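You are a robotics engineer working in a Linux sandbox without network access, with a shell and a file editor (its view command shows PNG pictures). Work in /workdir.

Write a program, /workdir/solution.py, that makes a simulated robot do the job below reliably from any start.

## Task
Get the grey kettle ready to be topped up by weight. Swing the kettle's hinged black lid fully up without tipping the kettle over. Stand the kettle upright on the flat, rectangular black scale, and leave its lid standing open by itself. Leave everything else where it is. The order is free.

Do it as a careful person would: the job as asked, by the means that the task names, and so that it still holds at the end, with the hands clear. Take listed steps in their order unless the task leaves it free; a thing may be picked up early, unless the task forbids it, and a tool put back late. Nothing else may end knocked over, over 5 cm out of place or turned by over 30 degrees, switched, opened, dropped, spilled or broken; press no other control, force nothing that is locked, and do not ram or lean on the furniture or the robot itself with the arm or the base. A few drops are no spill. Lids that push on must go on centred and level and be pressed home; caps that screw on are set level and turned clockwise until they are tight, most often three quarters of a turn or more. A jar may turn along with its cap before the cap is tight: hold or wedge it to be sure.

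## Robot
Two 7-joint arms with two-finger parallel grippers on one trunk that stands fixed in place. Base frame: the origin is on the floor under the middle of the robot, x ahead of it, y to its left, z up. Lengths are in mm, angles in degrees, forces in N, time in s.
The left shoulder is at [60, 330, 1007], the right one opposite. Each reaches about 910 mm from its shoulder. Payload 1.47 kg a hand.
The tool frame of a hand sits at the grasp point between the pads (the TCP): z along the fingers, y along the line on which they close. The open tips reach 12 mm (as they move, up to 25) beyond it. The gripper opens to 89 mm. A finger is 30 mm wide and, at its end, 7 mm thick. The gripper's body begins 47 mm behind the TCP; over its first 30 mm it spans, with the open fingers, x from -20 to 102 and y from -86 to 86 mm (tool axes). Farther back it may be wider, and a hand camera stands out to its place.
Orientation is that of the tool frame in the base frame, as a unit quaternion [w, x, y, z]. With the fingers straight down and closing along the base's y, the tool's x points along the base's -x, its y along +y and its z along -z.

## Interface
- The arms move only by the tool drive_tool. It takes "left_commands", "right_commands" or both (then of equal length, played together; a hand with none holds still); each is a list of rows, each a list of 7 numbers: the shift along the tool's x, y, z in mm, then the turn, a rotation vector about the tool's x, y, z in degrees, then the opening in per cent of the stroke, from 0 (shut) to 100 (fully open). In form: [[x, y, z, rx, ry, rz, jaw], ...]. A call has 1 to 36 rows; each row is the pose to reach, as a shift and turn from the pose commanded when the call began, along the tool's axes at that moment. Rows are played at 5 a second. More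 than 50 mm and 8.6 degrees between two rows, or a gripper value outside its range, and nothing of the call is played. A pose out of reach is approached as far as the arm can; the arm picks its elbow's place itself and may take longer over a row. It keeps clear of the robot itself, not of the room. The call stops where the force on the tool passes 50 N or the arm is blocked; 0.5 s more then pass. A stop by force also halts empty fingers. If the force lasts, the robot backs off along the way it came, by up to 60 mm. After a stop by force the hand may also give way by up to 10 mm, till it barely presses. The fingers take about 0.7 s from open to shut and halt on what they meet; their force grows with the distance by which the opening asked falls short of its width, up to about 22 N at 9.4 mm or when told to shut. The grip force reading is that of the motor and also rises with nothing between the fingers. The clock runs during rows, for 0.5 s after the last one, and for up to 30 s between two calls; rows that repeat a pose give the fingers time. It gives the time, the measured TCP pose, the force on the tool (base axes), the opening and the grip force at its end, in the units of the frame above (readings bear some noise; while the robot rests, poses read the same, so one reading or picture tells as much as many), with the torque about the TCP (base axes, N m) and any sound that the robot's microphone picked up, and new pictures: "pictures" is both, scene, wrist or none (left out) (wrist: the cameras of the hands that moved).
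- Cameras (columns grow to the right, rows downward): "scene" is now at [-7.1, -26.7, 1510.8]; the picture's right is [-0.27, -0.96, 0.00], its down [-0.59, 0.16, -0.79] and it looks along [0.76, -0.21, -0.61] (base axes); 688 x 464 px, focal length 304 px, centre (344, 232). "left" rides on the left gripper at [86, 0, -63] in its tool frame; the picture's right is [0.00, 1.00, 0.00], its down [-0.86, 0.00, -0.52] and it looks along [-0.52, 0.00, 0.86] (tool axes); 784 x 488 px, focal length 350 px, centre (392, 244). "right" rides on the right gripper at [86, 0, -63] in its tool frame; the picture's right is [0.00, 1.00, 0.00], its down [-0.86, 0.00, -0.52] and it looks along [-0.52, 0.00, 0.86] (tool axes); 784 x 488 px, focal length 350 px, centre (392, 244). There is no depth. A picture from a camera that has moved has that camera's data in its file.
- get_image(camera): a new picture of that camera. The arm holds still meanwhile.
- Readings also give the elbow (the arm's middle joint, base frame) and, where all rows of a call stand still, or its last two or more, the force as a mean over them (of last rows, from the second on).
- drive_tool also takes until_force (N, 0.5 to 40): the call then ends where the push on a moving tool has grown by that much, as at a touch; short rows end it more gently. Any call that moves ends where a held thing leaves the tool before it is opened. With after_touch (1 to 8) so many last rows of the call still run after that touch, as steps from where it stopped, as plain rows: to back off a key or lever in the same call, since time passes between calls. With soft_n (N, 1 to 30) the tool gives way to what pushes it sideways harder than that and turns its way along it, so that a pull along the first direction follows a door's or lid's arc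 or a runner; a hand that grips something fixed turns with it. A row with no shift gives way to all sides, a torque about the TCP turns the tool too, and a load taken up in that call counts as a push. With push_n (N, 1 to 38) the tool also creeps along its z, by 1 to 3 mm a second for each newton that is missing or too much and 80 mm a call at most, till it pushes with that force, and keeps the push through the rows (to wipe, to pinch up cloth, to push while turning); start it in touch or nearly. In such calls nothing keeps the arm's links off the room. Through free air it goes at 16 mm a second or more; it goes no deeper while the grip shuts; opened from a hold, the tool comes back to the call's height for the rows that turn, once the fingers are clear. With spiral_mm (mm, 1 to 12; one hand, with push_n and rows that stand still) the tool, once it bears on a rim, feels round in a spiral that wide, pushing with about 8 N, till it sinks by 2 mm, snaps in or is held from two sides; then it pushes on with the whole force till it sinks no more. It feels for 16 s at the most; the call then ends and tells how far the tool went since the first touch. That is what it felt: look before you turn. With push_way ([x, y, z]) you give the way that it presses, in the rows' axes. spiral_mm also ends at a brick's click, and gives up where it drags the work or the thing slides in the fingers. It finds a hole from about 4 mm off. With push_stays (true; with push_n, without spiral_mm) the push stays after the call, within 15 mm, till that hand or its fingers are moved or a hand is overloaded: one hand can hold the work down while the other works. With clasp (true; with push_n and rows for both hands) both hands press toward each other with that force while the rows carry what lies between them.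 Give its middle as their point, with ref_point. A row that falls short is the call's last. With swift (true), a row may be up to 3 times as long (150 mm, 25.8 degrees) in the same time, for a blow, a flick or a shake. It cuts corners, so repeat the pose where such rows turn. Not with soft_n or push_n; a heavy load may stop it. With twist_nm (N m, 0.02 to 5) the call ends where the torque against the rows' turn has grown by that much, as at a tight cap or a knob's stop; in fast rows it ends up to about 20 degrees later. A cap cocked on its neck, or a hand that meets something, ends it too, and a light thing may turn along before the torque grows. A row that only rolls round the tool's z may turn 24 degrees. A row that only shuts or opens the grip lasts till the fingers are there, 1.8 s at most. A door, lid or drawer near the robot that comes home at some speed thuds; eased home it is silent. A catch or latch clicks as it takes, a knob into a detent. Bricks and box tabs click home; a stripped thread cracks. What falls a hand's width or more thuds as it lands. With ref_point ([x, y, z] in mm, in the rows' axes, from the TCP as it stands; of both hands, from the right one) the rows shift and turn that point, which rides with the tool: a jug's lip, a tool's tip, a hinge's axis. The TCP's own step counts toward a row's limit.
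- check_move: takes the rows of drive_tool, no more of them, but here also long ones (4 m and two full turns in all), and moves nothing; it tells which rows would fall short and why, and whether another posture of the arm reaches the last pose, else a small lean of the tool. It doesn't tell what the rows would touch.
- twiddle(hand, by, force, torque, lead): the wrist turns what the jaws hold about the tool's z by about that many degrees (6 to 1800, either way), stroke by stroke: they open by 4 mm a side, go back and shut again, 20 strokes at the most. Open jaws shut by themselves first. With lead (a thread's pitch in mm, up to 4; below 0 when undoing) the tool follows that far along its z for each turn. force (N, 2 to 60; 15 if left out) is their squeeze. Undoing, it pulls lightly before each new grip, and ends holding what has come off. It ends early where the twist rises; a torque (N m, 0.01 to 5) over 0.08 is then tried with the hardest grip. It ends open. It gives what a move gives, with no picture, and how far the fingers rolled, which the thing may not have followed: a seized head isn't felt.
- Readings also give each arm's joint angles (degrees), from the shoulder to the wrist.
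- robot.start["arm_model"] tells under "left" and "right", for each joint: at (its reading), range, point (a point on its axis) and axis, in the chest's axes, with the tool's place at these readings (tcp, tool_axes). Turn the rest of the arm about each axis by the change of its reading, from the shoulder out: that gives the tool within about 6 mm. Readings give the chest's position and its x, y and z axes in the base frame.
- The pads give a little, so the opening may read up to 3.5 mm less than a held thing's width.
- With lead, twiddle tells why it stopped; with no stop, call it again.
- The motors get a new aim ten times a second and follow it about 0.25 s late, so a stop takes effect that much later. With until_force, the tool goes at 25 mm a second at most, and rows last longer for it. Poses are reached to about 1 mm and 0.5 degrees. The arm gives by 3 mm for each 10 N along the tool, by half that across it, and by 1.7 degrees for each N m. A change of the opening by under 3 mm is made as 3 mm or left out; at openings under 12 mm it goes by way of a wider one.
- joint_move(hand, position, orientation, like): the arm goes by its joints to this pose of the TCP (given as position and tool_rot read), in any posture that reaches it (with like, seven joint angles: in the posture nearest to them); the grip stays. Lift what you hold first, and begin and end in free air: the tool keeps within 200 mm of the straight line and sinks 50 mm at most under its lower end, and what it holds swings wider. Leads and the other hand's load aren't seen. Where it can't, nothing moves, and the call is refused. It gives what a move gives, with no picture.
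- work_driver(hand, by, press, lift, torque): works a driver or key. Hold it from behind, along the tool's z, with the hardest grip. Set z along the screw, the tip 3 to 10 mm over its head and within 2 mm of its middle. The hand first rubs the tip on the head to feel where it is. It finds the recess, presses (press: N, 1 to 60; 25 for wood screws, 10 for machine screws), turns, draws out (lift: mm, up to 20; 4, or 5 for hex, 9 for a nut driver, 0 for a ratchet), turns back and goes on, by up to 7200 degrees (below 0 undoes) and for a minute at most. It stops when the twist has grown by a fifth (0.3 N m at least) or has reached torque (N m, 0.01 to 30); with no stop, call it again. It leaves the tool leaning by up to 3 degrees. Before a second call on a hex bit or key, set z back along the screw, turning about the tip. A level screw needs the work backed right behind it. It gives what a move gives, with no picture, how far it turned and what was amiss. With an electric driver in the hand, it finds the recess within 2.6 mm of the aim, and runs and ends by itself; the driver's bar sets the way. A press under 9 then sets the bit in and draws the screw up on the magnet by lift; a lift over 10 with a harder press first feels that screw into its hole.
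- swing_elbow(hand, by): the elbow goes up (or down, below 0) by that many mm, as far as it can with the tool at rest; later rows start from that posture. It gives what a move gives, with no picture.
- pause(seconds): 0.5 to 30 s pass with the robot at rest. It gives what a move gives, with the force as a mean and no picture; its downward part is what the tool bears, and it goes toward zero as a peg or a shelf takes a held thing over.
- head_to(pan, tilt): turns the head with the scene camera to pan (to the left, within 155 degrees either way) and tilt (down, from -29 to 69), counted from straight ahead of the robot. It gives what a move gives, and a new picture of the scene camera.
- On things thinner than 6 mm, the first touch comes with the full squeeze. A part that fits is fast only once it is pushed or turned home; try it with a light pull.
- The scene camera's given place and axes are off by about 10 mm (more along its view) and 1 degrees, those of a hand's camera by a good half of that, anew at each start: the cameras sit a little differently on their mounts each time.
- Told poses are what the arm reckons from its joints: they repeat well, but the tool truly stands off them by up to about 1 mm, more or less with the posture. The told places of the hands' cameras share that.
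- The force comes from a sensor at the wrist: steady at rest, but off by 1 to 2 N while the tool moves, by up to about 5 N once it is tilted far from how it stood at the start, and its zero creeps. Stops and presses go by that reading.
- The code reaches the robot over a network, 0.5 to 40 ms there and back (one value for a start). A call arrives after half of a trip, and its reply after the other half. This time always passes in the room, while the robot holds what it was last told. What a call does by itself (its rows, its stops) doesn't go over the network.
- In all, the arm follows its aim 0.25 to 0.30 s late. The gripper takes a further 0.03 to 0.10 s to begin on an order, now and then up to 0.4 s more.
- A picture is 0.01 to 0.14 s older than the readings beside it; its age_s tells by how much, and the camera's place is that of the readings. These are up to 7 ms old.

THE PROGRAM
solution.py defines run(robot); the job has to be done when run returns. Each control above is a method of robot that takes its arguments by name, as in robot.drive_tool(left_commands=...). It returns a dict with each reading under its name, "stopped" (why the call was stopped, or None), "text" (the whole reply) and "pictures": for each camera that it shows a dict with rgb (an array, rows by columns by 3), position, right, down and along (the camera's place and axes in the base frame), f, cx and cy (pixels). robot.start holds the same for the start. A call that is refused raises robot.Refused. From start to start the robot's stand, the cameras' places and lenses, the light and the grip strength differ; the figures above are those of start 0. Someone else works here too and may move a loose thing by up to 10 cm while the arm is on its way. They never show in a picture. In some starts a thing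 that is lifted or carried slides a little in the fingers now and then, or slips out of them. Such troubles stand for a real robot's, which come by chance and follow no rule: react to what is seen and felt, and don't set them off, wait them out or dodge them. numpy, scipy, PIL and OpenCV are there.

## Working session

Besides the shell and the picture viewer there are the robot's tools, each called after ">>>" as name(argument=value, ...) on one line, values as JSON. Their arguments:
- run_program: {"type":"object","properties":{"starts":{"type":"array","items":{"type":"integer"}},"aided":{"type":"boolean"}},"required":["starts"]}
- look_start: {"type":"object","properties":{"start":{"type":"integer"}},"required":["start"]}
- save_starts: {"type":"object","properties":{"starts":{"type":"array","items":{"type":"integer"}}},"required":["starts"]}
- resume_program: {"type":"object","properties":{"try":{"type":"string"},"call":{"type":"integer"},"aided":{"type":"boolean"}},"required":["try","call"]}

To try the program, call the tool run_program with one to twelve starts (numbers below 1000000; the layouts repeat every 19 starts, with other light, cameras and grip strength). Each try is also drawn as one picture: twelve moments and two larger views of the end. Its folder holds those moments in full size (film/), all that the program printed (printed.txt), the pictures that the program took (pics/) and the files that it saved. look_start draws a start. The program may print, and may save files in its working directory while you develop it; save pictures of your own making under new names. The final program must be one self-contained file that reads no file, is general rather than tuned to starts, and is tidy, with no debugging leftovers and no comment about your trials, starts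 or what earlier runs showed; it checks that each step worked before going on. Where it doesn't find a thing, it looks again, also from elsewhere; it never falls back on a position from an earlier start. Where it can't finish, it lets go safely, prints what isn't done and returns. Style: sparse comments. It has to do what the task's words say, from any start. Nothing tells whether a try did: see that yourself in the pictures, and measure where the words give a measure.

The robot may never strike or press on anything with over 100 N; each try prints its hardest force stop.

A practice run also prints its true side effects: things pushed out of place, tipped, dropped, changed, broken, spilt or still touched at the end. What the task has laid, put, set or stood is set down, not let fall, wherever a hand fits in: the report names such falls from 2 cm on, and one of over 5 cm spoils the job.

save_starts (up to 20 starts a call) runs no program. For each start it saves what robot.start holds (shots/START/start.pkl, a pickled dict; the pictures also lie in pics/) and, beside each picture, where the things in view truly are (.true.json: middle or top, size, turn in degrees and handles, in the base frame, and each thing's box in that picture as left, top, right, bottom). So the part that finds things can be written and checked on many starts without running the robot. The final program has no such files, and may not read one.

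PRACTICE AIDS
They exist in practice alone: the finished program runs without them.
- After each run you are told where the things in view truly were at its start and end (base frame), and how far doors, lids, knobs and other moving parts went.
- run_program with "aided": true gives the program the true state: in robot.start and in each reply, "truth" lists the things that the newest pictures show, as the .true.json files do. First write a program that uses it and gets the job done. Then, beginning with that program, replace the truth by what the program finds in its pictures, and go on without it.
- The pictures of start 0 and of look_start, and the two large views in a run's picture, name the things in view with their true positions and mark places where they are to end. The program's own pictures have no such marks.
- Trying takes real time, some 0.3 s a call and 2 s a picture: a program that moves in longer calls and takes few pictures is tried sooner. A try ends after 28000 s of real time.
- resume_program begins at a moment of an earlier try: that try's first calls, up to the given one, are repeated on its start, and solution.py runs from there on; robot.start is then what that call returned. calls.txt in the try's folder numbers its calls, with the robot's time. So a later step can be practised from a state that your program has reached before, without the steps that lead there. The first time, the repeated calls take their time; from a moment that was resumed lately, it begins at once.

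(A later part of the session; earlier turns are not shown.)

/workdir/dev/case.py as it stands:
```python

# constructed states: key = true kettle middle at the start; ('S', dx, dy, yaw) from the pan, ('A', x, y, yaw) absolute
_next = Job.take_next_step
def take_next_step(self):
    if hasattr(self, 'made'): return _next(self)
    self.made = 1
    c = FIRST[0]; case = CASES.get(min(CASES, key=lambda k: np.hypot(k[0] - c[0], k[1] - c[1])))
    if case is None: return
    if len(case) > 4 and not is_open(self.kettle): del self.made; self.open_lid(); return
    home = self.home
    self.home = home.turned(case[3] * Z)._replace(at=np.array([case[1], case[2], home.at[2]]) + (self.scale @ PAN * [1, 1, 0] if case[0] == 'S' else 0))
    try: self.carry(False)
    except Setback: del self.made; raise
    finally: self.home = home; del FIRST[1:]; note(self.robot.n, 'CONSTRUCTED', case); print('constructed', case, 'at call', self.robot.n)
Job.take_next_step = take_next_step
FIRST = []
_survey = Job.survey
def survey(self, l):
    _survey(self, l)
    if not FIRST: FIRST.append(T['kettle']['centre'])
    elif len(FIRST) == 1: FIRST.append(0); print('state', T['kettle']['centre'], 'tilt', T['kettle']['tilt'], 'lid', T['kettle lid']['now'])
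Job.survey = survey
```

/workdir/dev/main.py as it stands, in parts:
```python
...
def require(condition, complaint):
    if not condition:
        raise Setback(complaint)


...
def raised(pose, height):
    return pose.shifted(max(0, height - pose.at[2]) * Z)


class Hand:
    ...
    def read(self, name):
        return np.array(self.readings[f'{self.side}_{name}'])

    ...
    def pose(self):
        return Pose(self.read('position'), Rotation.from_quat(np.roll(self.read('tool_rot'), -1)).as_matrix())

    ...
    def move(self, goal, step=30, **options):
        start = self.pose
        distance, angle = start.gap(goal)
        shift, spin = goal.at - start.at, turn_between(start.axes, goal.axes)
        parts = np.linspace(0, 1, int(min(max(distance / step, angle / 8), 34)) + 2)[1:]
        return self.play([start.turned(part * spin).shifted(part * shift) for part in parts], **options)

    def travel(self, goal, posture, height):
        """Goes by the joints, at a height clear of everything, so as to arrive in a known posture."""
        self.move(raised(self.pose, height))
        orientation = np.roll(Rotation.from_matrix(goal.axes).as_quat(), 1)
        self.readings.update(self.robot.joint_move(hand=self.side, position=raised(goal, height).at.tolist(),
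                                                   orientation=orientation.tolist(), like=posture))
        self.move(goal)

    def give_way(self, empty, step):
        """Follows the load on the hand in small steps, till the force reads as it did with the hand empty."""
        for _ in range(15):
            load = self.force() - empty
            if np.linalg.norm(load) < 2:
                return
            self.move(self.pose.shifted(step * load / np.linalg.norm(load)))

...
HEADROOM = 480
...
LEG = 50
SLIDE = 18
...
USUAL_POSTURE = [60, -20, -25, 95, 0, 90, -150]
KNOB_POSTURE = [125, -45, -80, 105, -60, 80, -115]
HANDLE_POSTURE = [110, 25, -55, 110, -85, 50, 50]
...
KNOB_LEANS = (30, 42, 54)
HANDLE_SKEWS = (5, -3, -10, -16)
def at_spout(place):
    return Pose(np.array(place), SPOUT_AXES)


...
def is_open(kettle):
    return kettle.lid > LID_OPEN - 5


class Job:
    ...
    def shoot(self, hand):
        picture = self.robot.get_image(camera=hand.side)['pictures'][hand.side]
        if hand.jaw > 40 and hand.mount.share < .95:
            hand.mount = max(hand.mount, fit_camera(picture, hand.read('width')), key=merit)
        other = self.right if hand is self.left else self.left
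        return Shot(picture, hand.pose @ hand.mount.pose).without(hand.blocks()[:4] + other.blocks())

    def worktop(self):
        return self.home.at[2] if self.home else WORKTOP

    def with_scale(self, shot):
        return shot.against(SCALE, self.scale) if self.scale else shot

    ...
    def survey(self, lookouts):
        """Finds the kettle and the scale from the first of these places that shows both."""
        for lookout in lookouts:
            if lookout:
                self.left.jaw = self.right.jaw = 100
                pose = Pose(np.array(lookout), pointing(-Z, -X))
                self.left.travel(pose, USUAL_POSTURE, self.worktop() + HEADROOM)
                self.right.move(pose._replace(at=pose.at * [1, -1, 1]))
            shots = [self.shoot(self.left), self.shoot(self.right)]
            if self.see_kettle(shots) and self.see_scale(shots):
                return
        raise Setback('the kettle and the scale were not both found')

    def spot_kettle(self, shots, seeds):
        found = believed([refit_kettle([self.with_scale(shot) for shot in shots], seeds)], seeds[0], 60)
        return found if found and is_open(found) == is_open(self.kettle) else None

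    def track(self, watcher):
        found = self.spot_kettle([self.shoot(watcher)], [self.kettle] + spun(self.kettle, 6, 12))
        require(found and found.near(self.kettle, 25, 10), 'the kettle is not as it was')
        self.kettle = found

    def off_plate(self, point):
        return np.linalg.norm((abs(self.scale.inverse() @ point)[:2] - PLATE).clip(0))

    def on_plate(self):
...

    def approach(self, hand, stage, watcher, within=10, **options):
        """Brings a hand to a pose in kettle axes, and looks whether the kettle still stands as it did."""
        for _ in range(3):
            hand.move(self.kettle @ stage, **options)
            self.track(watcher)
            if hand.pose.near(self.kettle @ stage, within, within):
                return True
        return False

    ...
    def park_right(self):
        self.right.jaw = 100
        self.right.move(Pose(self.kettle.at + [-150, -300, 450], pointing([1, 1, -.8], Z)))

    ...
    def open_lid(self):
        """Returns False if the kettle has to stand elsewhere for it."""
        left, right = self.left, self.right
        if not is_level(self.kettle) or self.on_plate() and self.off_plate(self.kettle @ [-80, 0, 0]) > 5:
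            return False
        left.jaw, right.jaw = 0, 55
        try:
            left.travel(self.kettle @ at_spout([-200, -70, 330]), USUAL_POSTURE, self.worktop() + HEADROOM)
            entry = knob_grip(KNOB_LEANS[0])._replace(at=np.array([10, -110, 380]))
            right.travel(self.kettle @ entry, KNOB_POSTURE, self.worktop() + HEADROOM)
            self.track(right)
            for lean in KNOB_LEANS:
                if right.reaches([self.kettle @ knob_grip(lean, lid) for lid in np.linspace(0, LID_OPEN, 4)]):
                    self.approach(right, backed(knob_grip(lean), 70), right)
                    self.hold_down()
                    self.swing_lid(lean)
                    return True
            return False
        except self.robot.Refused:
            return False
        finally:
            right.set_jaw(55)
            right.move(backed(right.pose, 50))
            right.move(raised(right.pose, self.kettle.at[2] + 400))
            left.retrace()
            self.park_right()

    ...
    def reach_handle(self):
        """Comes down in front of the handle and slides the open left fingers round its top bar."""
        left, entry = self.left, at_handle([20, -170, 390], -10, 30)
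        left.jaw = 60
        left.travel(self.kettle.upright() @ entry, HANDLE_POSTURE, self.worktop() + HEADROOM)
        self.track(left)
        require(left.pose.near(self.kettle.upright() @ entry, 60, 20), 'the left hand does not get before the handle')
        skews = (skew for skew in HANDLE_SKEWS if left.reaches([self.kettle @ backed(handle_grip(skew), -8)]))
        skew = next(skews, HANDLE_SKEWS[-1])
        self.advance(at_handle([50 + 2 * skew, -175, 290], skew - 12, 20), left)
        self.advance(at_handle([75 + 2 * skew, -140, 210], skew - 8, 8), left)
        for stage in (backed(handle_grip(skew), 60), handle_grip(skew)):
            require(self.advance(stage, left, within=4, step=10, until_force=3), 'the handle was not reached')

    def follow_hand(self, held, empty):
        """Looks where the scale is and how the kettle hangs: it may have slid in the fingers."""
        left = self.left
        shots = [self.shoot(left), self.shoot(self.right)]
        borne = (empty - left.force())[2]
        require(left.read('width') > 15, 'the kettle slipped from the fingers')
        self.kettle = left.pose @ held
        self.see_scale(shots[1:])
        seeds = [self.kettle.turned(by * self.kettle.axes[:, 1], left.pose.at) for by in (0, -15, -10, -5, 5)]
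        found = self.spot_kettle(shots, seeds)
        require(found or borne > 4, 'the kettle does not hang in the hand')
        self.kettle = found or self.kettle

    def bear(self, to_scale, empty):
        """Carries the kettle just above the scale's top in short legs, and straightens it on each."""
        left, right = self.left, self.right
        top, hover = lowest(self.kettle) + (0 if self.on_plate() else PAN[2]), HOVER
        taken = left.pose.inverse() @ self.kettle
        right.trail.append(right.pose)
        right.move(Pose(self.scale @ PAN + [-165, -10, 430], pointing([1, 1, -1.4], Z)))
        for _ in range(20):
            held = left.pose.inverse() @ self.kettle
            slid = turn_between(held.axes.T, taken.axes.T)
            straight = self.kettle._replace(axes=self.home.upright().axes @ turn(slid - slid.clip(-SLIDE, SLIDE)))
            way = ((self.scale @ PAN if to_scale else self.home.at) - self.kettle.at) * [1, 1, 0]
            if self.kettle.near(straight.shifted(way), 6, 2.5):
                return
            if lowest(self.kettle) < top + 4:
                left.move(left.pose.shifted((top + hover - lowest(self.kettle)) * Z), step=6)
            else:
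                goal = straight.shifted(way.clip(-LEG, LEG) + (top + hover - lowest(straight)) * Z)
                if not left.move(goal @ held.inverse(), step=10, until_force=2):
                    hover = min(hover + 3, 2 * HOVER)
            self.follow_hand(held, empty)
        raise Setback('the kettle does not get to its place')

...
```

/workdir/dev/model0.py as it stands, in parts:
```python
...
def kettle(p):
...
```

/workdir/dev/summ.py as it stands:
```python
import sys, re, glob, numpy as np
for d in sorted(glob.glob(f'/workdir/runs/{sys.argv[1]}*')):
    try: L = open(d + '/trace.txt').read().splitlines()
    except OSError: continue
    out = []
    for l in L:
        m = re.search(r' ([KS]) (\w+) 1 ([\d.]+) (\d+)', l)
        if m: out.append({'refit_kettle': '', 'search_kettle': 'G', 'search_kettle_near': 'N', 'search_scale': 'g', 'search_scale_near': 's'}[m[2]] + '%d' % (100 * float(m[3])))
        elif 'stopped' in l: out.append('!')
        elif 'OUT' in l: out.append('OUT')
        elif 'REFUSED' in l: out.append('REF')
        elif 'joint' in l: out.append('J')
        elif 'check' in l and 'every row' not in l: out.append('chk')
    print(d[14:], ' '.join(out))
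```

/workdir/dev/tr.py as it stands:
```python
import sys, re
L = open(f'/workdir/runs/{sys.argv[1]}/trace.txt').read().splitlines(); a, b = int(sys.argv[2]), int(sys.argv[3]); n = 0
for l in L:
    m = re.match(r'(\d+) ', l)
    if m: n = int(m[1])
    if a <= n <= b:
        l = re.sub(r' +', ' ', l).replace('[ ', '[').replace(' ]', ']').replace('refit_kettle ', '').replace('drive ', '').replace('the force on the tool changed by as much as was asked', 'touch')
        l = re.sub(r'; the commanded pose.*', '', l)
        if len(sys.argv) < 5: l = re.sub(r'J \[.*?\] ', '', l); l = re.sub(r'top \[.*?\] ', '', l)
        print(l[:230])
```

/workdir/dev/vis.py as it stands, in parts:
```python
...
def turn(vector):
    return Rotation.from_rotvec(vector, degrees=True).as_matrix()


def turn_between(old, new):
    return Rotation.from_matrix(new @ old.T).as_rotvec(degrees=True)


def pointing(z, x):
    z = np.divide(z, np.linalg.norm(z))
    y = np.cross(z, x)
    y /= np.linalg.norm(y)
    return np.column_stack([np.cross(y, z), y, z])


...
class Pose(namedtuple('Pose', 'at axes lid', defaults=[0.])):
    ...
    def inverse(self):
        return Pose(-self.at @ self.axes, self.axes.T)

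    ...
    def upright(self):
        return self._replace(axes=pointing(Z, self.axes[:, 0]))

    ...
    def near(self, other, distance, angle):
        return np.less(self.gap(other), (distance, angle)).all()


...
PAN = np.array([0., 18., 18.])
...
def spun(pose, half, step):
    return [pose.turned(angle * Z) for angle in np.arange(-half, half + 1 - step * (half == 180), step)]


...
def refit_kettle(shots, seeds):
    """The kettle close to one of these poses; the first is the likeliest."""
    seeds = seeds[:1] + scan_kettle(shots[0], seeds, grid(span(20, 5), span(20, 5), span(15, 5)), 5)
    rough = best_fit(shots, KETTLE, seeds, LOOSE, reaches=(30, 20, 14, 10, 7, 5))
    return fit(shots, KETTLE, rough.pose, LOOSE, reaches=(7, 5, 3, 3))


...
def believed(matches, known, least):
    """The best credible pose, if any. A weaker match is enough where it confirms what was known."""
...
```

View /workdir/pics/z.png

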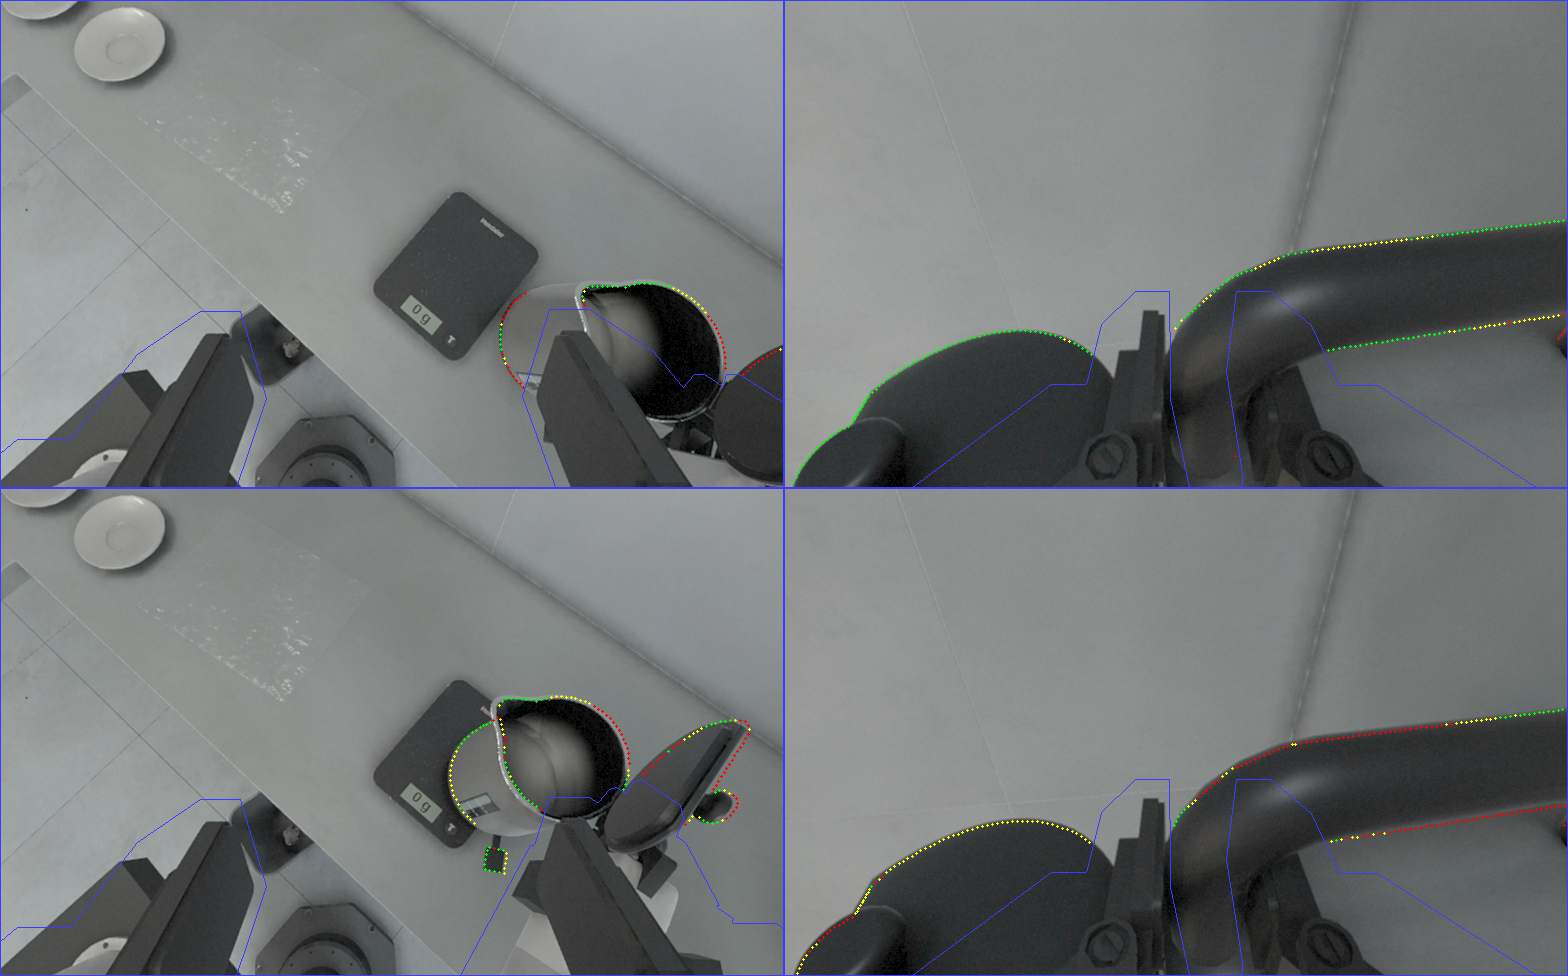

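```bash
cd /workdir; python3 - <<'E'
s = open('dev/main.py').read()
def sub(a, b, new):
    global s
    i = s.index(a); s = s[:i] + new + s[s.index(b, i):]
def rep(a, b):
    global s
    assert s.count(a) == 1, (s.count(a), a); s = s.replace(a, b)
sub("    def spot_kettle", "    def off_plate", '''    def track(self, watcher):
        seeds = [self.kettle] + spun(self.kettle, 6, 12)
        found = believed([refit_kettle([self.with_scale(self.shoot(watcher))], seeds)], self.kettle, 60)
        require(found and found.near(self.kettle, 25, 10) and is_open(found) == is_open(self.kettle),
                'the kettle is not as it was')
        self.kettle = found

''')
rep('''        found = self.spot_kettle(shots, seeds)
        require(found or borne > 4, 'the kettle does not hang in the hand')
        self.kettle = found or self.kettle
''', '''        match = refit_kettle([self.with_scale(shot) for shot in shots], seeds)
        if match.share > .5 and match.count > 60:
            self.kettle = match.pose
        else:
            require(borne > 4, 'the kettle does not hang in the hand')
''')
sub("            held = left.pose.inverse() @ self.kettle\n            slid", "            if self.kettle.near(straight", '''            way = ((self.scale @ PAN if to_scale else self.home.at) - self.kettle.at) * [1, 1, 0]
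            heading = self.kettle if to_scale or abs(way).max() > LEG else self.home
            held = left.pose.inverse() @ self.kettle
            slid = turn_between(held.axes.T, taken.axes.T) * [1, 1, 0]
            straight = self.kettle._replace(axes=heading.upright().axes @ turn(slid - slid.clip(-SLIDE, SLIDE)))
''')
rep('''                self.left.travel(pose, USUAL_POSTURE, self.worktop() + HEADROOM)
                self.right.move(pose._replace(at=pose.at * [1, -1, 1]))
''', '''                self.travel(self.left, pose, USUAL_POSTURE)
                self.travel(self.right, pose._replace(at=pose.at * [1, -1, 1]), USUAL_POSTURE)
''')
sub("    def travel(self, goal", "    def give_way", '''    def swing(self, goal, posture):
        orientation = np.roll(Rotation.from_matrix(goal.axes).as_quat(), 1)
        self.readings.update(self.robot.joint_move(hand=self.side, position=goal.at.tolist(),
                                                   orientation=orientation.tolist(), like=posture))

''')
rep('''    def approach(self, hand''', '''    def travel(self, hand, goal, posture):
        """Goes by the joints, at a height clear of everything, so as to arrive in a known posture."""
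        height = self.worktop() + HEADROOM
        hand.move(raised(hand.pose, height))
        hand.swing(raised(goal, height), posture)
        hand.move(goal)

    def approach(self, hand''')
rep("self.right.move(Pose(self.kettle.at + [-150, -300, 450], pointing([1, 1, -.8], Z)))", "self.travel(self.right, Pose(self.kettle.at + [-150, -300, 450], pointing([1, 1, -.8], Z)), PARK_POSTURE)")
rep("left.travel(self.kettle @ at_spout([-200, -70, 330]), USUAL_POSTURE, self.worktop() + HEADROOM)", "self.travel(left, self.kettle @ at_spout([-200, -70, 330]), USUAL_POSTURE)")
rep("right.travel(self.kettle @ entry, KNOB_POSTURE, self.worktop() + HEADROOM)", "self.travel(right, self.kettle @ entry, KNOB_POSTURE)")
rep("left.travel(self.kettle.upright() @ entry, HANDLE_POSTURE, self.worktop() + HEADROOM)", "self.travel(left, self.kettle.upright() @ entry, HANDLE_POSTURE)")
rep("        require(left.pose.near(self.kettle.upright() @ entry, 60, 20), 'the left hand does not get before the handle')\n", "")
rep("            right.move(raised(right.pose, self.kettle.at[2] + 400))\n", "")
rep("KNOB_POSTURE = [125", "PARK_POSTURE = [30, -50, -45, 125, 15, 55, -60]\nKNOB_POSTURE = [125")
open('dev/main.py', 'w').write(s)
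c = open('dev/case.py').read()
c = c.replace("    if case is None: return\n", "    if case is None: return\n    if isinstance(case, dict): globals().update(case); print(case); return\n")
c = c.replace("except Setback: del self.made; raise", "except Setback as e:\n        if 'its place' not in str(e): del self.made\n        raise")
open('dev/case.py', 'w').write(c)
E
cat > dev/c1.py <<'E'
CASES = {(591,-134): ('A', 690, -200, -22), (580,-87): ('A', 485, -70, -8), (608,-137): dict(HANDLE_SKEWS=(-16,), KNOB_LEANS=(42,)), (594,-143): dict(HANDLE_SKEWS=(-10,), KNOB_LEANS=(54,)), (652,-51): ('S', 10, 5, 0)}
E
cat dev/vis.py dev/main.py dev/dbg.py dev/case.py dev/c1.py > solution.py; python3 -c "import ast;ast.parse(open('/workdir/solution.py').read())"
```

```text
(no output)
```

>>> run_program(starts=[31,30,32,33,36], aided=true)

```text
start 31: the program ran to its end; ended at 360 s after 262 calls; force stops 0; side effects: none; picture: runs/020_start31/film.png
truly, at the start (base frame, mm): kettle lid middle [651.0, -23.0, 972.0], turned to -0.0 degrees (shut 0.0, open 82.0); kettle middle [652.0, -51.0, 871.0], turned -86.0 degrees; kitchen scale pan top [653.0, 201.0, 791.0], turned -86.0 degrees
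truly, at the end (base frame, mm): kettle lid middle [656.0, 149.0, 1047.0], turned to 81.8 degrees (shut 0.0, open 82.0); kettle middle [655.0, 170.0, 889.0], turned -87.0 degrees; kettle switch middle [559.0, 142.0, 813.0], turned to 0.0 degrees (shut 0.0, open 14.0); kitchen scale tare button middle [553.0, 139.0, 792.0], slid to -0.0 (shut 0.0, open 2.0); mug middle [583.0, -365.0, 820.0], turned -121.0 degrees; kitchen scale middle [635.0, 199.0, 782.0], turned -86.0 degrees
truly, parts that move: kettle lid turns from 0 (shut) to 82 (open) degrees: -0 at the start, -0 to 82 on the way, 81.8 at the end; kettle switch turns from 0 (shut) to 14 (open) degrees: -0 at the start, -0 to -0 on the way, 0 at the end; kitchen scale tare button slides from 0 (shut) to 2 (open) mm: -0 at the start, -0 to -0 on the way, -0 at the end; top cutlery unit drawer slides from 0 (shut) to 437 (open) mm: 0 at the start, 0 to 0 on the way, 0 at the end
constructed ('S', 10, 5, 0) at call 65
state [674.0, 168.0, 889.0] tilt 0 lid -0.0
Setback: the kettle is not as it was.
Done: the kettle stands on the scale with its lid up.
calls 262 t 359.8

start 30: the program ran to its end; ended at 303 s after 207 calls; force stops 0; side effects: none; picture: runs/020_start30/film.png
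truly, at the start (base frame, mm): kettle lid middle [593.0, -106.0, 972.0], turned to -0.0 degrees (shut 0.0, open 82.0); kettle middle [591.0, -134.0, 871.0], turned -91.0 degrees; kitchen scale pan top [615.0, 117.0, 791.0], turned -91.0 degrees
truly, at the end (base frame, mm): kettle lid middle [617.0, 62.0, 1047.0], turned to 82.0 degrees (shut 0.0, open 82.0); kettle middle [617.0, 84.0, 889.0], turned -90.0 degrees; kettle switch middle [520.0, 59.0, 813.0], turned to 0.0 degrees (shut 0.0, open 14.0); kitchen scale tare button middle [510.0, 65.0, 792.0], slid to -0.0 (shut 0.0, open 2.0); mug middle [494.0, -440.0, 820.0], turned -126.0 degrees; kitchen scale middle [597.0, 118.0, 782.0], turned -91.0 degrees; tea box middle [832.0, -528.0, 1419.0], turned -84.0 degrees
truly, parts that move: kettle lid turns from 0 (shut) to 82 (open) degrees: -0 at the start, -0 to 82 on the way, 82 at the end; kettle switch turns from 0 (shut) to 14 (open) degrees: -0 at the start, -0 to -0 on the way, 0 at the end; kitchen scale tare button slides from 0 (shut) to 2 (open) mm: -0 at the start, -0 to -0 on the way, -0 at the end; top cutlery unit drawer slides from 0 (shut) to 437 (open) mm: 0 at the start, 0 to 0 on the way, 0 at the end
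constructed ('A', 690, -200, -22) at call 53
state [678.0, -229.0, 871.0] tilt 0 lid -0.0
Done: the kettle stands on the scale with its lid up.
calls 207 t 302.6

start 32: the program ran to its end; ended at 240 s after 173 calls; force stops 0; side effects: none; picture: runs/020_start32/film.png
truly, at the start (base frame, mm): kettle lid middle [581.0, -59.0, 972.0], turned to -0.0 degrees (shut 0.0, open 82.0); kettle middle [580.0, -87.0, 871.0], turned -91.0 degrees; kitchen scale pan top [603.0, 164.0, 791.0], turned -91.0 degrees; kettle switch middle [483.0, -108.0, 795.0], turned to -0.0 degrees (shut 0.0, open 14.0); kitchen scale tare button middle [498.0, 112.0, 792.0], slid to -0.0 (shut 0.0, open 2.0)
truly, at the end (base frame, mm): kettle lid middle [599.0, 113.0, 1047.0], turned to 81.8 degrees (shut 0.0, open 82.0); kettle middle [602.0, 134.0, 889.0], turned -98.0 degrees; kettle switch middle [503.0, 124.0, 813.0], turned to 0.0 degrees (shut 0.0, open 14.0); kitchen scale tare button middle [498.0, 112.0, 792.0], slid to -0.0 (shut 0.0, open 2.0); kitchen scale middle [585.0, 165.0, 782.0], turned -91.0 degrees; mug middle [483.0, -393.0, 820.0], turned -126.0 degrees
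truly, parts that move: kettle lid turns from 0 (shut) to 82 (open) degrees: -0 at the start, -0 to 81.9 on the way, 81.8 at the end; kettle switch turns from 0 (shut) to 14 (open) degrees: -0 at the start, -0 to -0 on the way, 0 at the end; kitchen scale tare button slides from 0 (shut) to 2 (open) mm: -0 at the start, -0 to -0 on the way, -0 at the end; top cutlery unit drawer slides from 0 (shut) to 437 (open) mm: 0 at the start, 0 to 0 on the way, 0 at the end
constructed ('A', 485, -70, -8) at call 77
state [476.0, -105.0, 871.0] tilt 0 lid -0.0
Done: the kettle stands on the scale with its lid up.
calls 173 t 240.2

start 33: the program ran to its end; ended at 242 s after 182 calls; force stops 0; side effects: none; picture: runs/020_start33/film.png
truly, at the start (base frame, mm): kettle lid middle [608.0, -109.0, 972.0], turned to -0.0 degrees (shut 0.0, open 82.0); kettle middle [608.0, -137.0, 871.0], turned -89.0 degrees; kitchen scale pan top [621.0, 115.0, 791.0], turned -89.0 degrees
truly, at the end (base frame, mm): kettle lid middle [645.0, -181.0, 1029.0], turned to 81.8 degrees (shut 0.0, open 82.0); kettle middle [634.0, -162.0, 871.0], turned -61.0 degrees; kitchen scale pan top [621.0, 115.0, 791.0], turned -89.0 degrees; kettle switch middle [561.0, -230.0, 795.0], turned to 0.0 degrees (shut 0.0, open 14.0); mug middle [523.0, -447.0, 820.0], turned -124.0 degrees
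truly, parts that move: kettle lid turns from 0 (shut) to 82 (open) degrees: -0 at the start, -0 to 82 on the way, 81.8 at the end; kitchen scale tare button slides from 0 (shut) to 2 (open) mm: -0 at the start, -0 to -0 on the way, -0 at the end; kettle switch turns from 0 (shut) to 14 (open) degrees: -0 at the start, -0 to -0 on the way, 0 at the end; top cutlery unit drawer slides from 0 (shut) to 437 (open) mm: 0 at the start, 0 to 0 on the way, 0 at the end
{'HANDLE_SKEWS': (-16,), 'KNOB_LEANS': (42,)}
state [608.0, -137.0, 871.0] tilt 0 lid -0.0
Setback: the handle was not reached.
Setback: the handle was not reached.
Setback: it found no way there; nothing moved.
Setback: it found no way there; nothing moved.
Setback: the kettle is not as it was.
Setback: it found no way there; nothing moved.
Setback: it found no way there; nothing moved.
Setback: it found no way there; nothing moved.
Setback: the kettle is not as it was.
Not done: the kettle is not on the scale.
calls 182 t 242.0

start 36: the program ran to its end; ended at 520 s after 356 calls; force stops 0; side effects: kettle tipped; kettle was dropped, not set down; picture: runs/020_start36/film.png
truly, at the start (base frame, mm): kettle lid middle [595.0, -115.0, 972.0], turned to -0.0 degrees (shut 0.0, open 82.0); kettle middle [594.0, -143.0, 871.0], turned -91.0 degrees; kitchen scale pan top [614.0, 108.0, 791.0], turned -91.0 degrees
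truly, at the end (base frame, mm): kettle lid middle [316.0, 278.0, 57.0], turned to 2.8 degrees (shut 0.0, open 82.0); kettle middle [328.0, 172.0, 56.0], turned -10.0 degrees; kitchen scale pan top [615.0, 108.0, 791.0], turned -91.0 degrees
truly, parts that move: kettle lid turns from 0 (shut) to 82 (open) degrees: -0 at the start, -0 to 81.8 on the way, 2.8 at the end; kitchen scale tare button slides from 0 (shut) to 2 (open) mm: -0 at the start, -0 to -0 on the way, -0 at the end; kettle switch turns from 0 (shut) to 14 (open) degrees: -0 at the start, -0 to -0 on the way, -0 at the end; top cutlery unit drawer slides from 0 (shut) to 437 (open) mm: 0 at the start, 0 to 0 on the way, 0 at the end
{'HANDLE_SKEWS': (-10,), 'KNOB_LEANS': (54,)}
state [594.0, -143.0, 871.0] tilt 0 lid -0.0
Setback: the kettle and the scale were not both found.
Setback: the kettle and the scale were not both found.
Setback: the kettle and the scale were not both found.
Setback: the kettle and the scale were not both found.
Setback: the kettle and the scale were not both found.
Setback: the kettle and the scale were not both found.
Setback: the kettle and the scale were not both found.
Setback: the kettle and the scale were not both found.
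Setback: the kettle and the scale were not both found.
Not done: the lid and the scale could not be checked.
calls 356 t 520.2
```

```bash
cd /workdir; python3 dev/summ.py 020 | cut -c1-480; python3 dev/tr.py 020_start36 20 125 | cut -c1-165 | grep -v "^ S \|pause\|mount"
```

```text
020_start30 G92 G89 g100 g100 J J 85 84 80 75 62 s100 86 s100 81 s100 85 ! N90 N89 s78 s79 OUT REF J J OUT J 90 79 76 72 75 s100 84 s100 87 s100 86 ! N85 N85 s78 s100 J J 99 97 97 94 ! 96 83 J N83 N95 s97 s92 J J 86 85 85 81 75 s100 76 s100 69 s99 72 s100 77 s99 74 s100 73 ! N95 N92 s96 s81
020_start31 G93 G93 g100 g100 J J 90 90 83 83 79 s100 82 s100 78 s100 82 s100 81 s99 85 s100 88 ! N98 N98 s100 s98 J REF J J J 96 97 95 90 83 s100 87 s99 84 s99 79 s98 79 s100 78 s100 78 ! N90 N89 s74 s87 J J 99 93 79 J N85 N83 s90 s92 J J 96 88 89 88 ! 90 78 J N84 N90 s30 s91 J J 86 92 83 87 78 s100 86 s100 82 s100 71 s100 73 s99 65 s99 68 s100 67 ! N94 N99 s99 s78
020_start32 G87 G92 g100 g93 J J 91 94 90 86 69 s100 78 s100 85 s100 81 s100 83 s100 81 ! N92 N84 s72 s94 J J 97 90 88 87 ! 90 78 J N84 N94 s100 s100 J J 91 93 91 87 78 s100 80 s100 80 s99 76 s100 75 s96 75 s98 82 ! N94 N98 s98 s96
020_start33 G35 G91 g100 g97 N88 N91 s100 s95 J J 95 91 92 92 ! 92 72 J N86 N90 s100 s97 J J 91 88 83 ! 83 83 87 N84 N87 s75 s95 J J 87 84 83 ! 83 87 81 N85 N84 s85 s92 J REF J J N83 N90 s100 s99 J REF J J N95 N91 s100 s93 J J 84 J J J N89 N84 s100 s92 J REF N86 N85 s100 s91 J REF J J N82 N87 s100 s99 J REF J J N96 N91 s100 s90 J J 83 J J J N90 N84 s100 s94
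020_start36 G30 G93 g100 g100 N93 N94 s100 s100 J J 95 95 94 95 ! 95 63 59 J N84 N91 s97 s90 J J 84 86 83 87 76 s100 74 s100 79 ! s100 73 s100 73 s99 69 s99 72 s98 75 s100 82 s100 81 ! N19 N19 G26 G40 J J N17 N19 G48 G30 J J N40 N17 G36 G52 J J N27 N19 G54 G28 N39 N20 G54 G28 J J N17 N17 G28 G40 J J N39 N17 G30 G54 J J N39 N14 G43 G27 N27 N21 G56 G34 J J N21 N23 G46 G39 J J N34 N15 G38 G53 J J N47 N19 G49 G33 J J N18 N21 G30 G26 J J N32 N15 G33 G40 J J N50 N20 G44 G31 J J N38
20 left t 25.9 [592. -31.6 984.8] F [0.2 0.1 0.8] w 0.0 stopped in row 9 (left hand): touch
21 left t 27.5 [591.9 -31.4 984.6] F [-1.2 1.7 13.9] w 0.0 
 K 1 0.95 169 [600.4 -112.7 772.7] tilt 1.5 lid 0.6 err [5.8 -1.3 -0.3] [-0.3 -1.4 -0.2] low 771 true tilt 0 low 773 lid -0.0 0.4
24 right t 32.4 [584.3 -99. 1011.1] F [0.1 -0.1 0.9] w 48.8 
 K 1 0.63 113 [592.3 -110.4 773.8] tilt 1.4 lid 0.0 err [-2.3 1. 0.8] [0.4 1.4 0.1] low 772 true tilt 0 low 773 lid -0.0 0.6
26 right t 33.9 [588.2 -99.7 1012.8] F [0.4 -0.1 0.5] w 48.8 
 K 1 0.59 114 [593.3 -111.4 773.3] tilt 0.6 lid 0.0 err [-1.4 0.1 0.3] [0. 0.6 0.5] low 772 true tilt 0 low 773 lid -0.0 0.6
28 right t 35.9 [588.7 -99.3 1012.9] F [1.5 0.8 0.4] w 23.8 
29 right t 41.4 [588.4 -203.7 1050.9] F [-1.8 0.9 -1.2] w 23.8 
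30 right t 42.6 [588.5 -203.7 1050.8] F [0.4 0.3 0.7] w 48.5 
31 right t 43.7 [548.4 -233.4 1055.1] F [0.6 0. 0.7] w 48.5 
32 left t 44.6 [591.9 -31.9 991.2] F [0.3 0.6 0.3] w 0.0 
33 left t 46.0 [574. 18.4 1021.9] F [0.3 0.4 0.1] w 0.0 
34 left t 47.5 [528.5 86.7 1101.6] F [0.2 0.2 0.2] w 0.0 
35 right t 49.6 [549.1 -234.1 1253.] F [0.3 0.3 0.7] w 88.4 
36 joint right t 53.1 [442.8 -411.3 1253.] F [0.2 0.2 0.3] w 88.4 
37 right t 54.0 [443.5 -411.2 1223.3] F [0.1 -0.2 0.5] w 88.4 
 K search_kettle_near 1 0.84 187 [592.7 -113.3 771.9] tilt 0.4 lid 82.0 err [-1.3 -0.8 -1.1] [0.2 0.3 -0.4] low 771 true tilt 0 low 773 lid 81.8 1.0
 K search_kettle_near 1 0.91 126 [592.3 -109. 767.2] tilt 0.8 lid 82.0 err [-1.7 3.5 -5.8] [-0.1 0.8 0.4] low 766 true tilt 0 low 773 lid 81.8 0.9
40 right t 57.0 [443.6 -411.1 1253.3] F [0. 0.1 0.3] w 88.4 
41 joint right t 57.8 [442.7 -413.6 1253.2] F [0.1 0.3 0.4] w 88.4 
42 right t 58.9 [442.1 -413.1 1221.9] F [0.2 0.4 0.6] w 88.4 
43 left t 60.8 [528.7 85.3 1253.8] F [0.3 0.6 0.3] w 53.5 
44 joint left t 63.9 [422.6 -132.3 1253.5] F [0.6 -0.1 0.5] w 53.5 
45 left t 65.4 [422.1 -131.7 1161.8] F [0.7 -0.1 0.5] w 53.5 
 K 1 0.84 226 [594.3 -113.7 771.2] tilt 0.3 lid 81.8 err [0.3 -1.3 -1.8] [-0.1 0.3 -0.6] low 771 true tilt 0 low 773 lid 81.8 0.2
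47 check every row is in reach
48 left t 67.3 [420.8 -140.9 1061.] F [0.5 -0.1 0.4] w 53.5 
 K 1 0.86 271 [595.3 -114. 771.9] tilt 0.4 lid 81.8 err [1.3 -1.5 -1.1] [-0.3 -0.3 -0.8] low 771 true tilt 0 low 773 lid 81.8 0.3
50 left t 69.0 [454. -166.9 982.] F [0.7 0. 0.7] w 53.5 
 K 1 0.83 312 [594.7 -113.1 772.] tilt 0.1 lid 82.0 err [0.7 -0.6 -1.] [-0. 0.1 -0.7] low 772 true tilt 0 low 773 lid 81.8 0.3
52 left t 73.5 [532. -187.4 960.1] F [0.8 0.1 0.7] w 53.5 
 K 1 0.87 298 [594.7 -112.9 772.3] tilt 0.1 lid 82.0 err [0.7 -0.5 -0.7] [-0.1 -0. -0.4] low 772 true tilt 0 low 773 lid 81.8 0.4
54 left t 77.2 [590.1 -199.4 952.4] F [-1.2 -1.2 -0.8] w 53.5 
 K 1 0.76 214 [594.5 -114.6 772.1] tilt 0.5 lid 80.4 err [-0.3 -1.1 -0.9] [-0.5 0.2 -0.5] low 771 true tilt 0 low 773 lid 79.4 0.7
57 left t 80.3 [591. -198.5 952.3] F [-0.8 0. 0.6] w 26.1 
58 right t 84.7 [448.3 99.7 1216.7] F [-0.4 0.5 0.2] w 88.4 
59 left t 86.8 [592.1 -197.9 984.1] F [0.9 0.1 -7.7] w 27.7 
 K 1 0.74 201 [595.5 -127.6 795.9] tilt 6.9 lid 81.9 err [-6.5 -15.5 10.9] [-6.2 3. -0.1] low 787 true tilt 7 low 785 lid 81.8 0.9
63 left t 90.1 [591.3 -198.8 1001.9] F [0.8 0.1 -8.4] w 27.7 
 K 1 0.79 214 [595.5 -127.4 814.2] tilt 6.5 lid 82.0 err [-7. -15.8 11.2] [-5.9 2.8 -0.2] low 805 true tilt 6 low 803 lid 81.8 1.0
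67 left t 94.5 [599.4 -172.3 985.5] F [1. 0.6 -8.8] w 29.7 stopped in row 5 (left hand): touch
 K 1 0.73 177 [607.9 -106.7 793.2] tilt 9.7 lid 0.3 err [-4.1 -25.1 10.2] [-9.5 2. 0.] low 780 true tilt 9 low 783 lid 2.9 0.9
71 left t 98.3 [600. -172.5 1012.9] F [0.9 0. -8.3] w 29.7 
 K 1 0.73 182 [609. -104.7 821.8] tilt 9.0 lid 0.6 err [-3.9 -23.1 11.8] [-8.9 1.8 0.5] low 810 true tilt 9 low 810 lid 2.9 0.9
75 left t 102.4 [599.4 -150.8 984.1] F [1. -0.1 -8.1] w 29.7 
 K 1 0.69 179 [614.3 -54.6 805.3] tilt 0.1 lid 1.0 err [1. 0.5 -0.7] [0.1 -0.1 0.3] low 805 true tilt 0 low 806 lid 2.9 0.9
79 left t 107.1 [598.9 -100.7 985.8] F [0.8 -0.2 -8.1] w 29.7 
 K 1 0.72 206 [611.8 -4.6 807.3] tilt 0.6 lid 0.6 err [-1.3 0.6 0.3] [-0.1 0.6 0.8] low 806 true tilt 0 low 807 lid 2.9 0.8
83 left t 111.8 [599. -51.1 984.8] F [0.7 -0.3 -8.2] w 29.7 
 K 1 0.75 217 [613.3 46. 807.2] tilt 0.3 lid 1.1 err [-0.3 1.6 0.2] [0.3 -0. 0.7] low 807 true tilt 0 low 807 lid 2.9 0.8
87 left t 116.5 [599.7 0.1 984.6] F [0.7 -0.1 -8.2] w 30.0 
 K 1 0.82 241 [610.2 88.3 802.4] tilt 3.9 lid 0.6 err [-7.3 -6.8 6.4] [-2.8 2.7 0.4] low 797 true tilt 4 low 796 lid 2.8 0.9
91 left t 119.7 [594.2 10.5 982.3] F [0.2 -0.1 -8.9] w 30.0 
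 K 1 0.81 229 [613. 107.4 805.3] tilt 0.1 lid 1.0 err [-1. -0.2 -0.7] [-0. 0.1 0.5] low 805 true tilt 1 low 806 lid 2.9 0.8
96 left t 125.5 [595.5 10.6 967.2] F [0.9 0. -4.5] w 30.0 stopped in row 11 (left hand): touch
98 left t 127.4 [595.4 10.7 967.2] F [0.9 -1.4 -2.3] w 30.0 
100 left t 130.1 [595.4 11.1 967.2] F [0.7 0. 0.8] w 53.5 
102 left t 132.1 [598.1 12.4 969.9] F [0.7 0. 0.9] w 53.5 
104 left t 134.0 [601.1 13.3 973.9] F [0.6 -0.1 0.7] w 53.5 
106 left t 135.9 [603.9 14.8 977.4] F [0.2 0.1 -0.9] w 53.5 
108 left t 138.3 [584.1 17.6 977.9] F [0.3 -0.3 -3.9] w 54.5 
110 left t 140.2 [585.8 18.8 975.1] F [0.6 0. 0.7] w 53.5 
112 left t 142.1 [587.5 19. 977.2] F [0.5 -1.4 -2.2] w 54.1 
114 left t 144.3 [568.9 22.3 979.1] F [0.5 -0.4 -5.] w 54.5 
116 left t 146.2 [570.3 22.1 974.8] F [0.6 0. 0.9] w 53.5 
118 left t 148.1 [572.3 23.5 977.3] F [0.2 -0.7 -4.3] w 54.5 
120 left t 150.1 [574.5 24.5 974.9] F [0.6 0. 0.8] w 53.5 
122 left t 152.0 [576.5 25.3 977.2] F [0.2 -0.9 -3.9] w 54.5 
124 left t 153.9 [579. 25.3 974.6] F [0.6 0.1 0.9] w 53.5 
```

View /workdir/runs/020_start36/film.png

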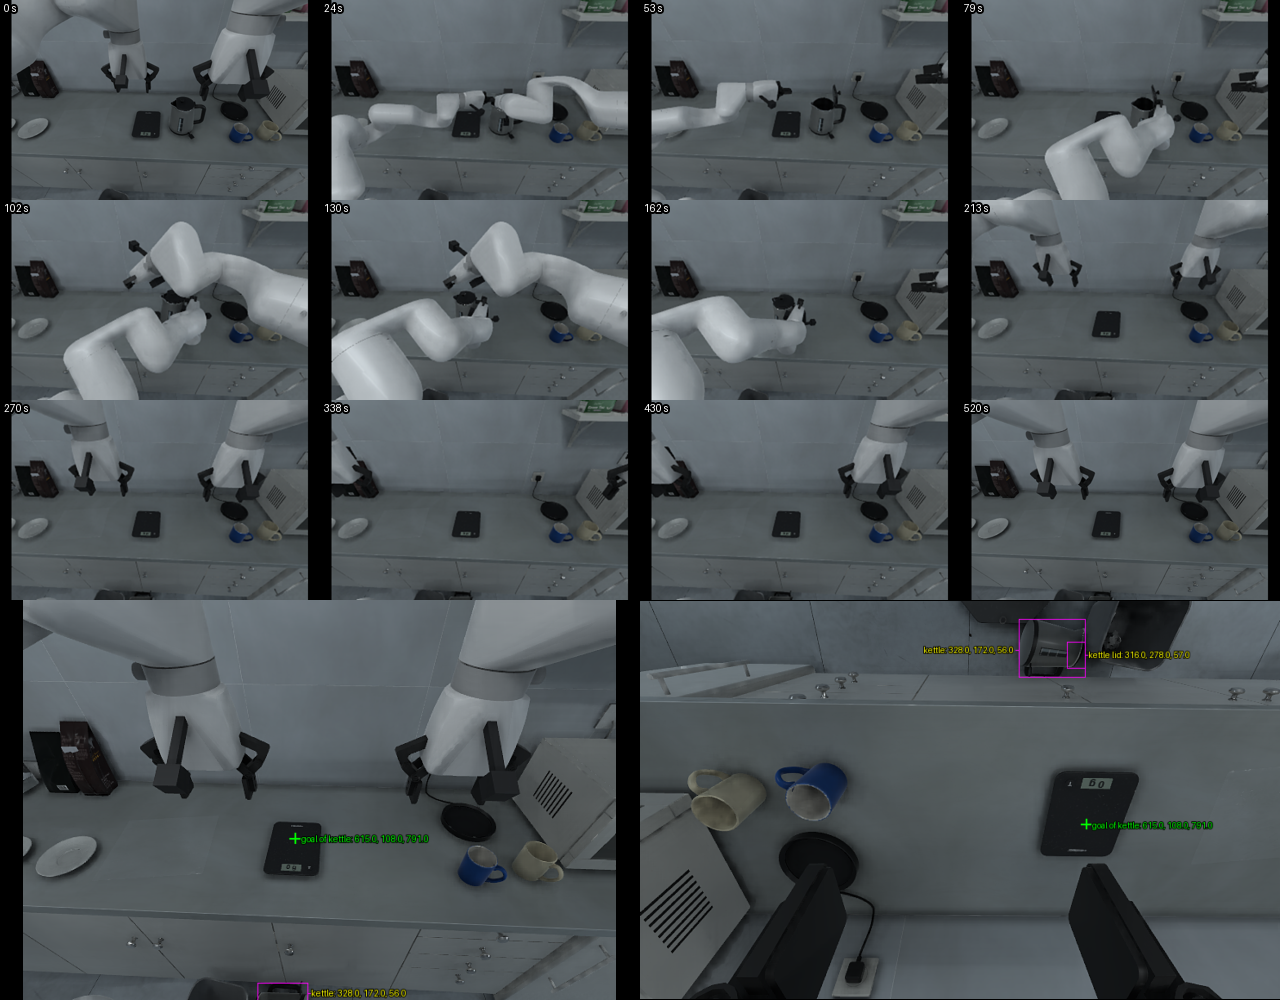

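```bash
cd /workdir; python3 dev/tr.py 020_start30 52 70 j | cut -c1-135 | grep -v "^ S \|pause\|mount"; echo; python3 dev/tr.py 020_start33 48 60 | cut -c1-165 | grep -v "^ S \|pause\|mount"; echo; python3 dev/tr.py 020_start31 66 76 j | cut -c1-135 | grep -v "^ S \|pause\|mount"; sed -n '/def open_lid/,/def follow_hand/p' dev/main.py
```

```text
52 left t 79.5 [505.8 -185.6 1091.4] J [108 36 -77 92 -127 -11 71] F [-0.9 0.3 1.2] w 53.1 
53 left t 81.1 [530. -151.2 1190.5] J [84 42 -80 57 -125 -49 78] F [-1.2 0.2 0.6] w 53.1 
53 CONSTRUCTED ('A', 690, -200, -22)
 K search_kettle_near 1 0.9 218 [689.6 -202. 772.2] tilt 0.1 lid 0.0 err [-0.7 -1.7 -0.8] top [-0.4 -1.4 -0.8] [-0.1 0.1 -0.4] low 772 
 K search_kettle_near 1 0.89 108 [689. -202.1 767.8] tilt 0.7 lid 0.1 err [-1.4 -1.9 -5.2] top [0.3 0.1 -5.3] [-0.6 0.5 -0.2] low 767 t
56 left t 85.0 [530.3 -151.3 1227.5] J [65 48 -80 26 -119 -64 90] F [-1.2 0.2 0.7] w 0.0 OUT 
57 REFUSED joint_move it found no way there; nothing moved
58 right t 86.6 [446. -402. 1221.6] J [23 -47 -40 128 26 59 -67] F [-0.3 0.1 -0.1] w 48.7 
59 right t 87.8 [414.4 -433.1 1246.7] J [21 -50 -41 122 23 66 -66] F [-0.1 0.1 -0.1] w 48.7 
60 right t 88.8 [414.7 -432.9 1251.9] J [21 -49 -41 122 23 67 -66] F [-0.1 -0.2 -0.2] w 88.8 
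61 joint right t 90.2 [539.6 -501.7 1252.3] J [47 -22 -74 96 38 74 -80] F [-0.5 0.3 -0.3] w 88.8 
62 right t 91.4 [539.3 -502.1 1221.9] J [45 -23 -72 101 38 70 -83] F [0. 0.5 0.1] w 88.8 
63 right t 92.5 [539.6 -502.5 1252.1] J [47 -22 -74 96 38 73 -80] F [-0.1 0.1 -0.1] w 88.8 
64 joint right t 93.3 [539.4 -502.6 1252.1] J [48 -22 -74 96 38 73 -79] F [-0.2 0.2 -0.3] w 88.8 
65 right t 94.3 [539.2 -501.3 1222.1] J [45 -23 -72 101 38 70 -83] F [-0.1 0. -0.2] w 88.8 
66 left t 95.2 [529.5 -150.7 1228.7] J [66 48 -86 27 -114 -64 89] F [-1.1 0.1 0.7] w 53.5 OUT 
67 joint left t 99.0 [525. -152.6 1250.9] J [21 4 28 95 -33 26 -53] F [-1.1 0.4 0.8] w 53.5 
68 left t 100.6 [526.2 -152.1 1163.] J [22 6 24 105 -52 16 -36] F [-1.2 0.2 0.6] w 53.5 
 K 1 0.9 227 [689.7 -201.5 771.8] tilt 0.1 lid 0.0 err [-0.6 -1.3 -1.2] top [-0.4 -0.9 -1.2] [-0.1 0.1 -0.4] low 772 true tilt 0 low 77
70 check every row is in reach

48 left t 66.8 [466.9 -151.3 982.1] F [0.1 0.2 -0.1] w 53.2 
 K 1 0.83 313 [607.8 -106.4 772.1] tilt 0.4 lid 81.8 err [0.7 -0.9 -0.9] [-0.3 -0.2 0.] low 772 true tilt 0 low 773 lid 81.9 0.3
50 left t 71.4 [542.7 -174.1 961.6] F [0.3 0.2 0.] w 53.2 stopped in row 10 (left hand): touch
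 K 1 0.83 288 [608.5 -110.7 772.3] tilt 0.4 lid 82.0 err [0.1 -0.1 -0.7] [-0.2 0.4 0.1] low 772 true tilt 0 low 773 lid 82.0 0.4
52 left t 73.3 [554.8 -185.2 961.1] F [-1. -0.8 -1.5] w 53.2 
 K 1 0.83 288 [609.7 -115.6 772.6] tilt 0.3 lid 81.9 err [0.2 0. -0.4] [-0.2 0.2 0.2] low 772 true tilt 0 low 773 lid 81.8 0.5
54 left t 75.2 [563.1 -194.7 960.8] F [-1.4 -1.6 -1.9] w 52.9 
 K 1 0.87 302 [611.5 -121.8 772.5] tilt 0.3 lid 81.5 err [-0.4 -1.3 -0.5] [-0.2 0.2 0.4] low 772 true tilt 0 low 773 lid 81.3 0.4
56 left t 77.2 [466.9 -150.6 981.9] F [0.5 0.1 -0.1] w 53.2 
57 left t 78.8 [434.4 -127.7 1063.2] F [0.2 0.1 -0.3] w 53.2 
58 left t 80.3 [437.1 -129.9 1162.5] F [0.2 0.2 -0.2] w 53.2 
 K search_kettle_near 1 0.84 237 [611.2 -121. 771.7] tilt 0.2 lid 81.6 err [-0.2 -0.5 -1.3] [-0.1 0.1 0.5] low 772 true tilt 0 low 773 lid 81.9 1.1
 K search_kettle_near 1 0.87 126 [611.6 -119.5 766.6] tilt 0.5 lid 81.6 err [0.2 1. -6.4] [-0.2 0.4 0.9] low 766 true tilt 0 low 773 lid 81.9 1.0

68 left t 93.5 [502.1 171.2 1250.1] J [124 33 -135 98 -137 -49 68] F [0.5 0.2 0.6] w 0.0 
69 joint left t 99.1 [595.4 397.4 1250.2] J [-95 42 93 91 35 71 -174] F [0.2 -0.1 0.9] w 0.0 
70 left t 100.8 [595.2 397.3 1121.6] J [-97 63 96 107 15 57 -175] F [-0.2 0.1 1.] w 0.0 
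71 right t 102.0 [499.9 -319.7 1248.8] J [35 -41 -36 124 25 48 -58] F [-0.5 0.1 0.4] w 48.8 
72 REFUSED joint_move it found no way there; nothing moved
73 right t 103.0 [499.8 -319.7 1248.8] J [35 -41 -36 124 25 48 -58] F [-0.5 0. 0.9] w 48.8 
74 right t 104.1 [469.3 -350.6 1274.] J [32 -45 -36 121 22 56 -56] F [-0.1 0.1 0.8] w 48.8 
75 right t 105.5 [469.3 -350.5 1273.9] J [32 -45 -36 121 22 56 -56] F [-0.2 0. 1.] w 88.8 
76 joint right t 107.6 [524. -98.2 1249.7] J [42 -26 -16 124 26 26 -38] F [-0.6 -0.1 0.6] w 88.8 
    def open_lid(self):
        """Returns False if the kettle has to stand elsewhere for it."""
        left, right = self.left, self.right
        if not is_level(self.kettle) or self.on_plate() and self.off_plate(self.kettle @ [-80, 0, 0]) > 5:
            return False
        left.jaw, right.jaw = 0, 55
        try:
            self.travel(left, self.kettle @ at_spout([-200, -70, 330]), USUAL_POSTURE)
            entry = knob_grip(KNOB_LEANS[0])._replace(at=np.array([10, -110, 380]))
            self.travel(right, self.kettle @ entry, KNOB_POSTURE)
            self.track(right)
            for lean in KNOB_LEANS:
                if right.reaches([self.kettle @ knob_grip(lean, lid) for lid in np.linspace(0, LID_OPEN, 4)]):
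                    self.approach(right, backed(knob_grip(lean), 70), right)
                    self.hold_down()
                    self.swing_lid(lean)
                    return True
            return False
        except self.robot.Refused:
            return False
        finally:
            right.set_jaw(55)
            right.move(backed(right.pose, 50))
            left.retrace()
            self.park_right()

    # The carry

    def reach_handle(self):
        """Comes down in front of the handle and slides the open left fingers round its top bar."""
        left, entry = self.left, at_handle([20, -170, 390], -10, 30)
        left.jaw = 60
        self.travel(left, self.kettle.upright() @ entry, HANDLE_POSTURE)
        self.track(left)
        skews = (skew for skew in HANDLE_SKEWS if left.reaches([self.kettle @ backed(handle_grip(skew), -8)]))
        skew = next(skews, HANDLE_SKEWS[-1])
        self.advance(at_handle([50 + 2 * skew, -175, 290], skew - 12, 20), left)
        self.advance(at_handle([75 + 2 * skew, -140, 210], skew - 8, 8), left)
        for stage in (backed(handle_grip(skew), 60), handle_grip(skew)):
            require(self.advance(stage, left, within=4, step=10, until_force=3), 'the handle was not reached')

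    def follow_hand(self, held, empty):
```

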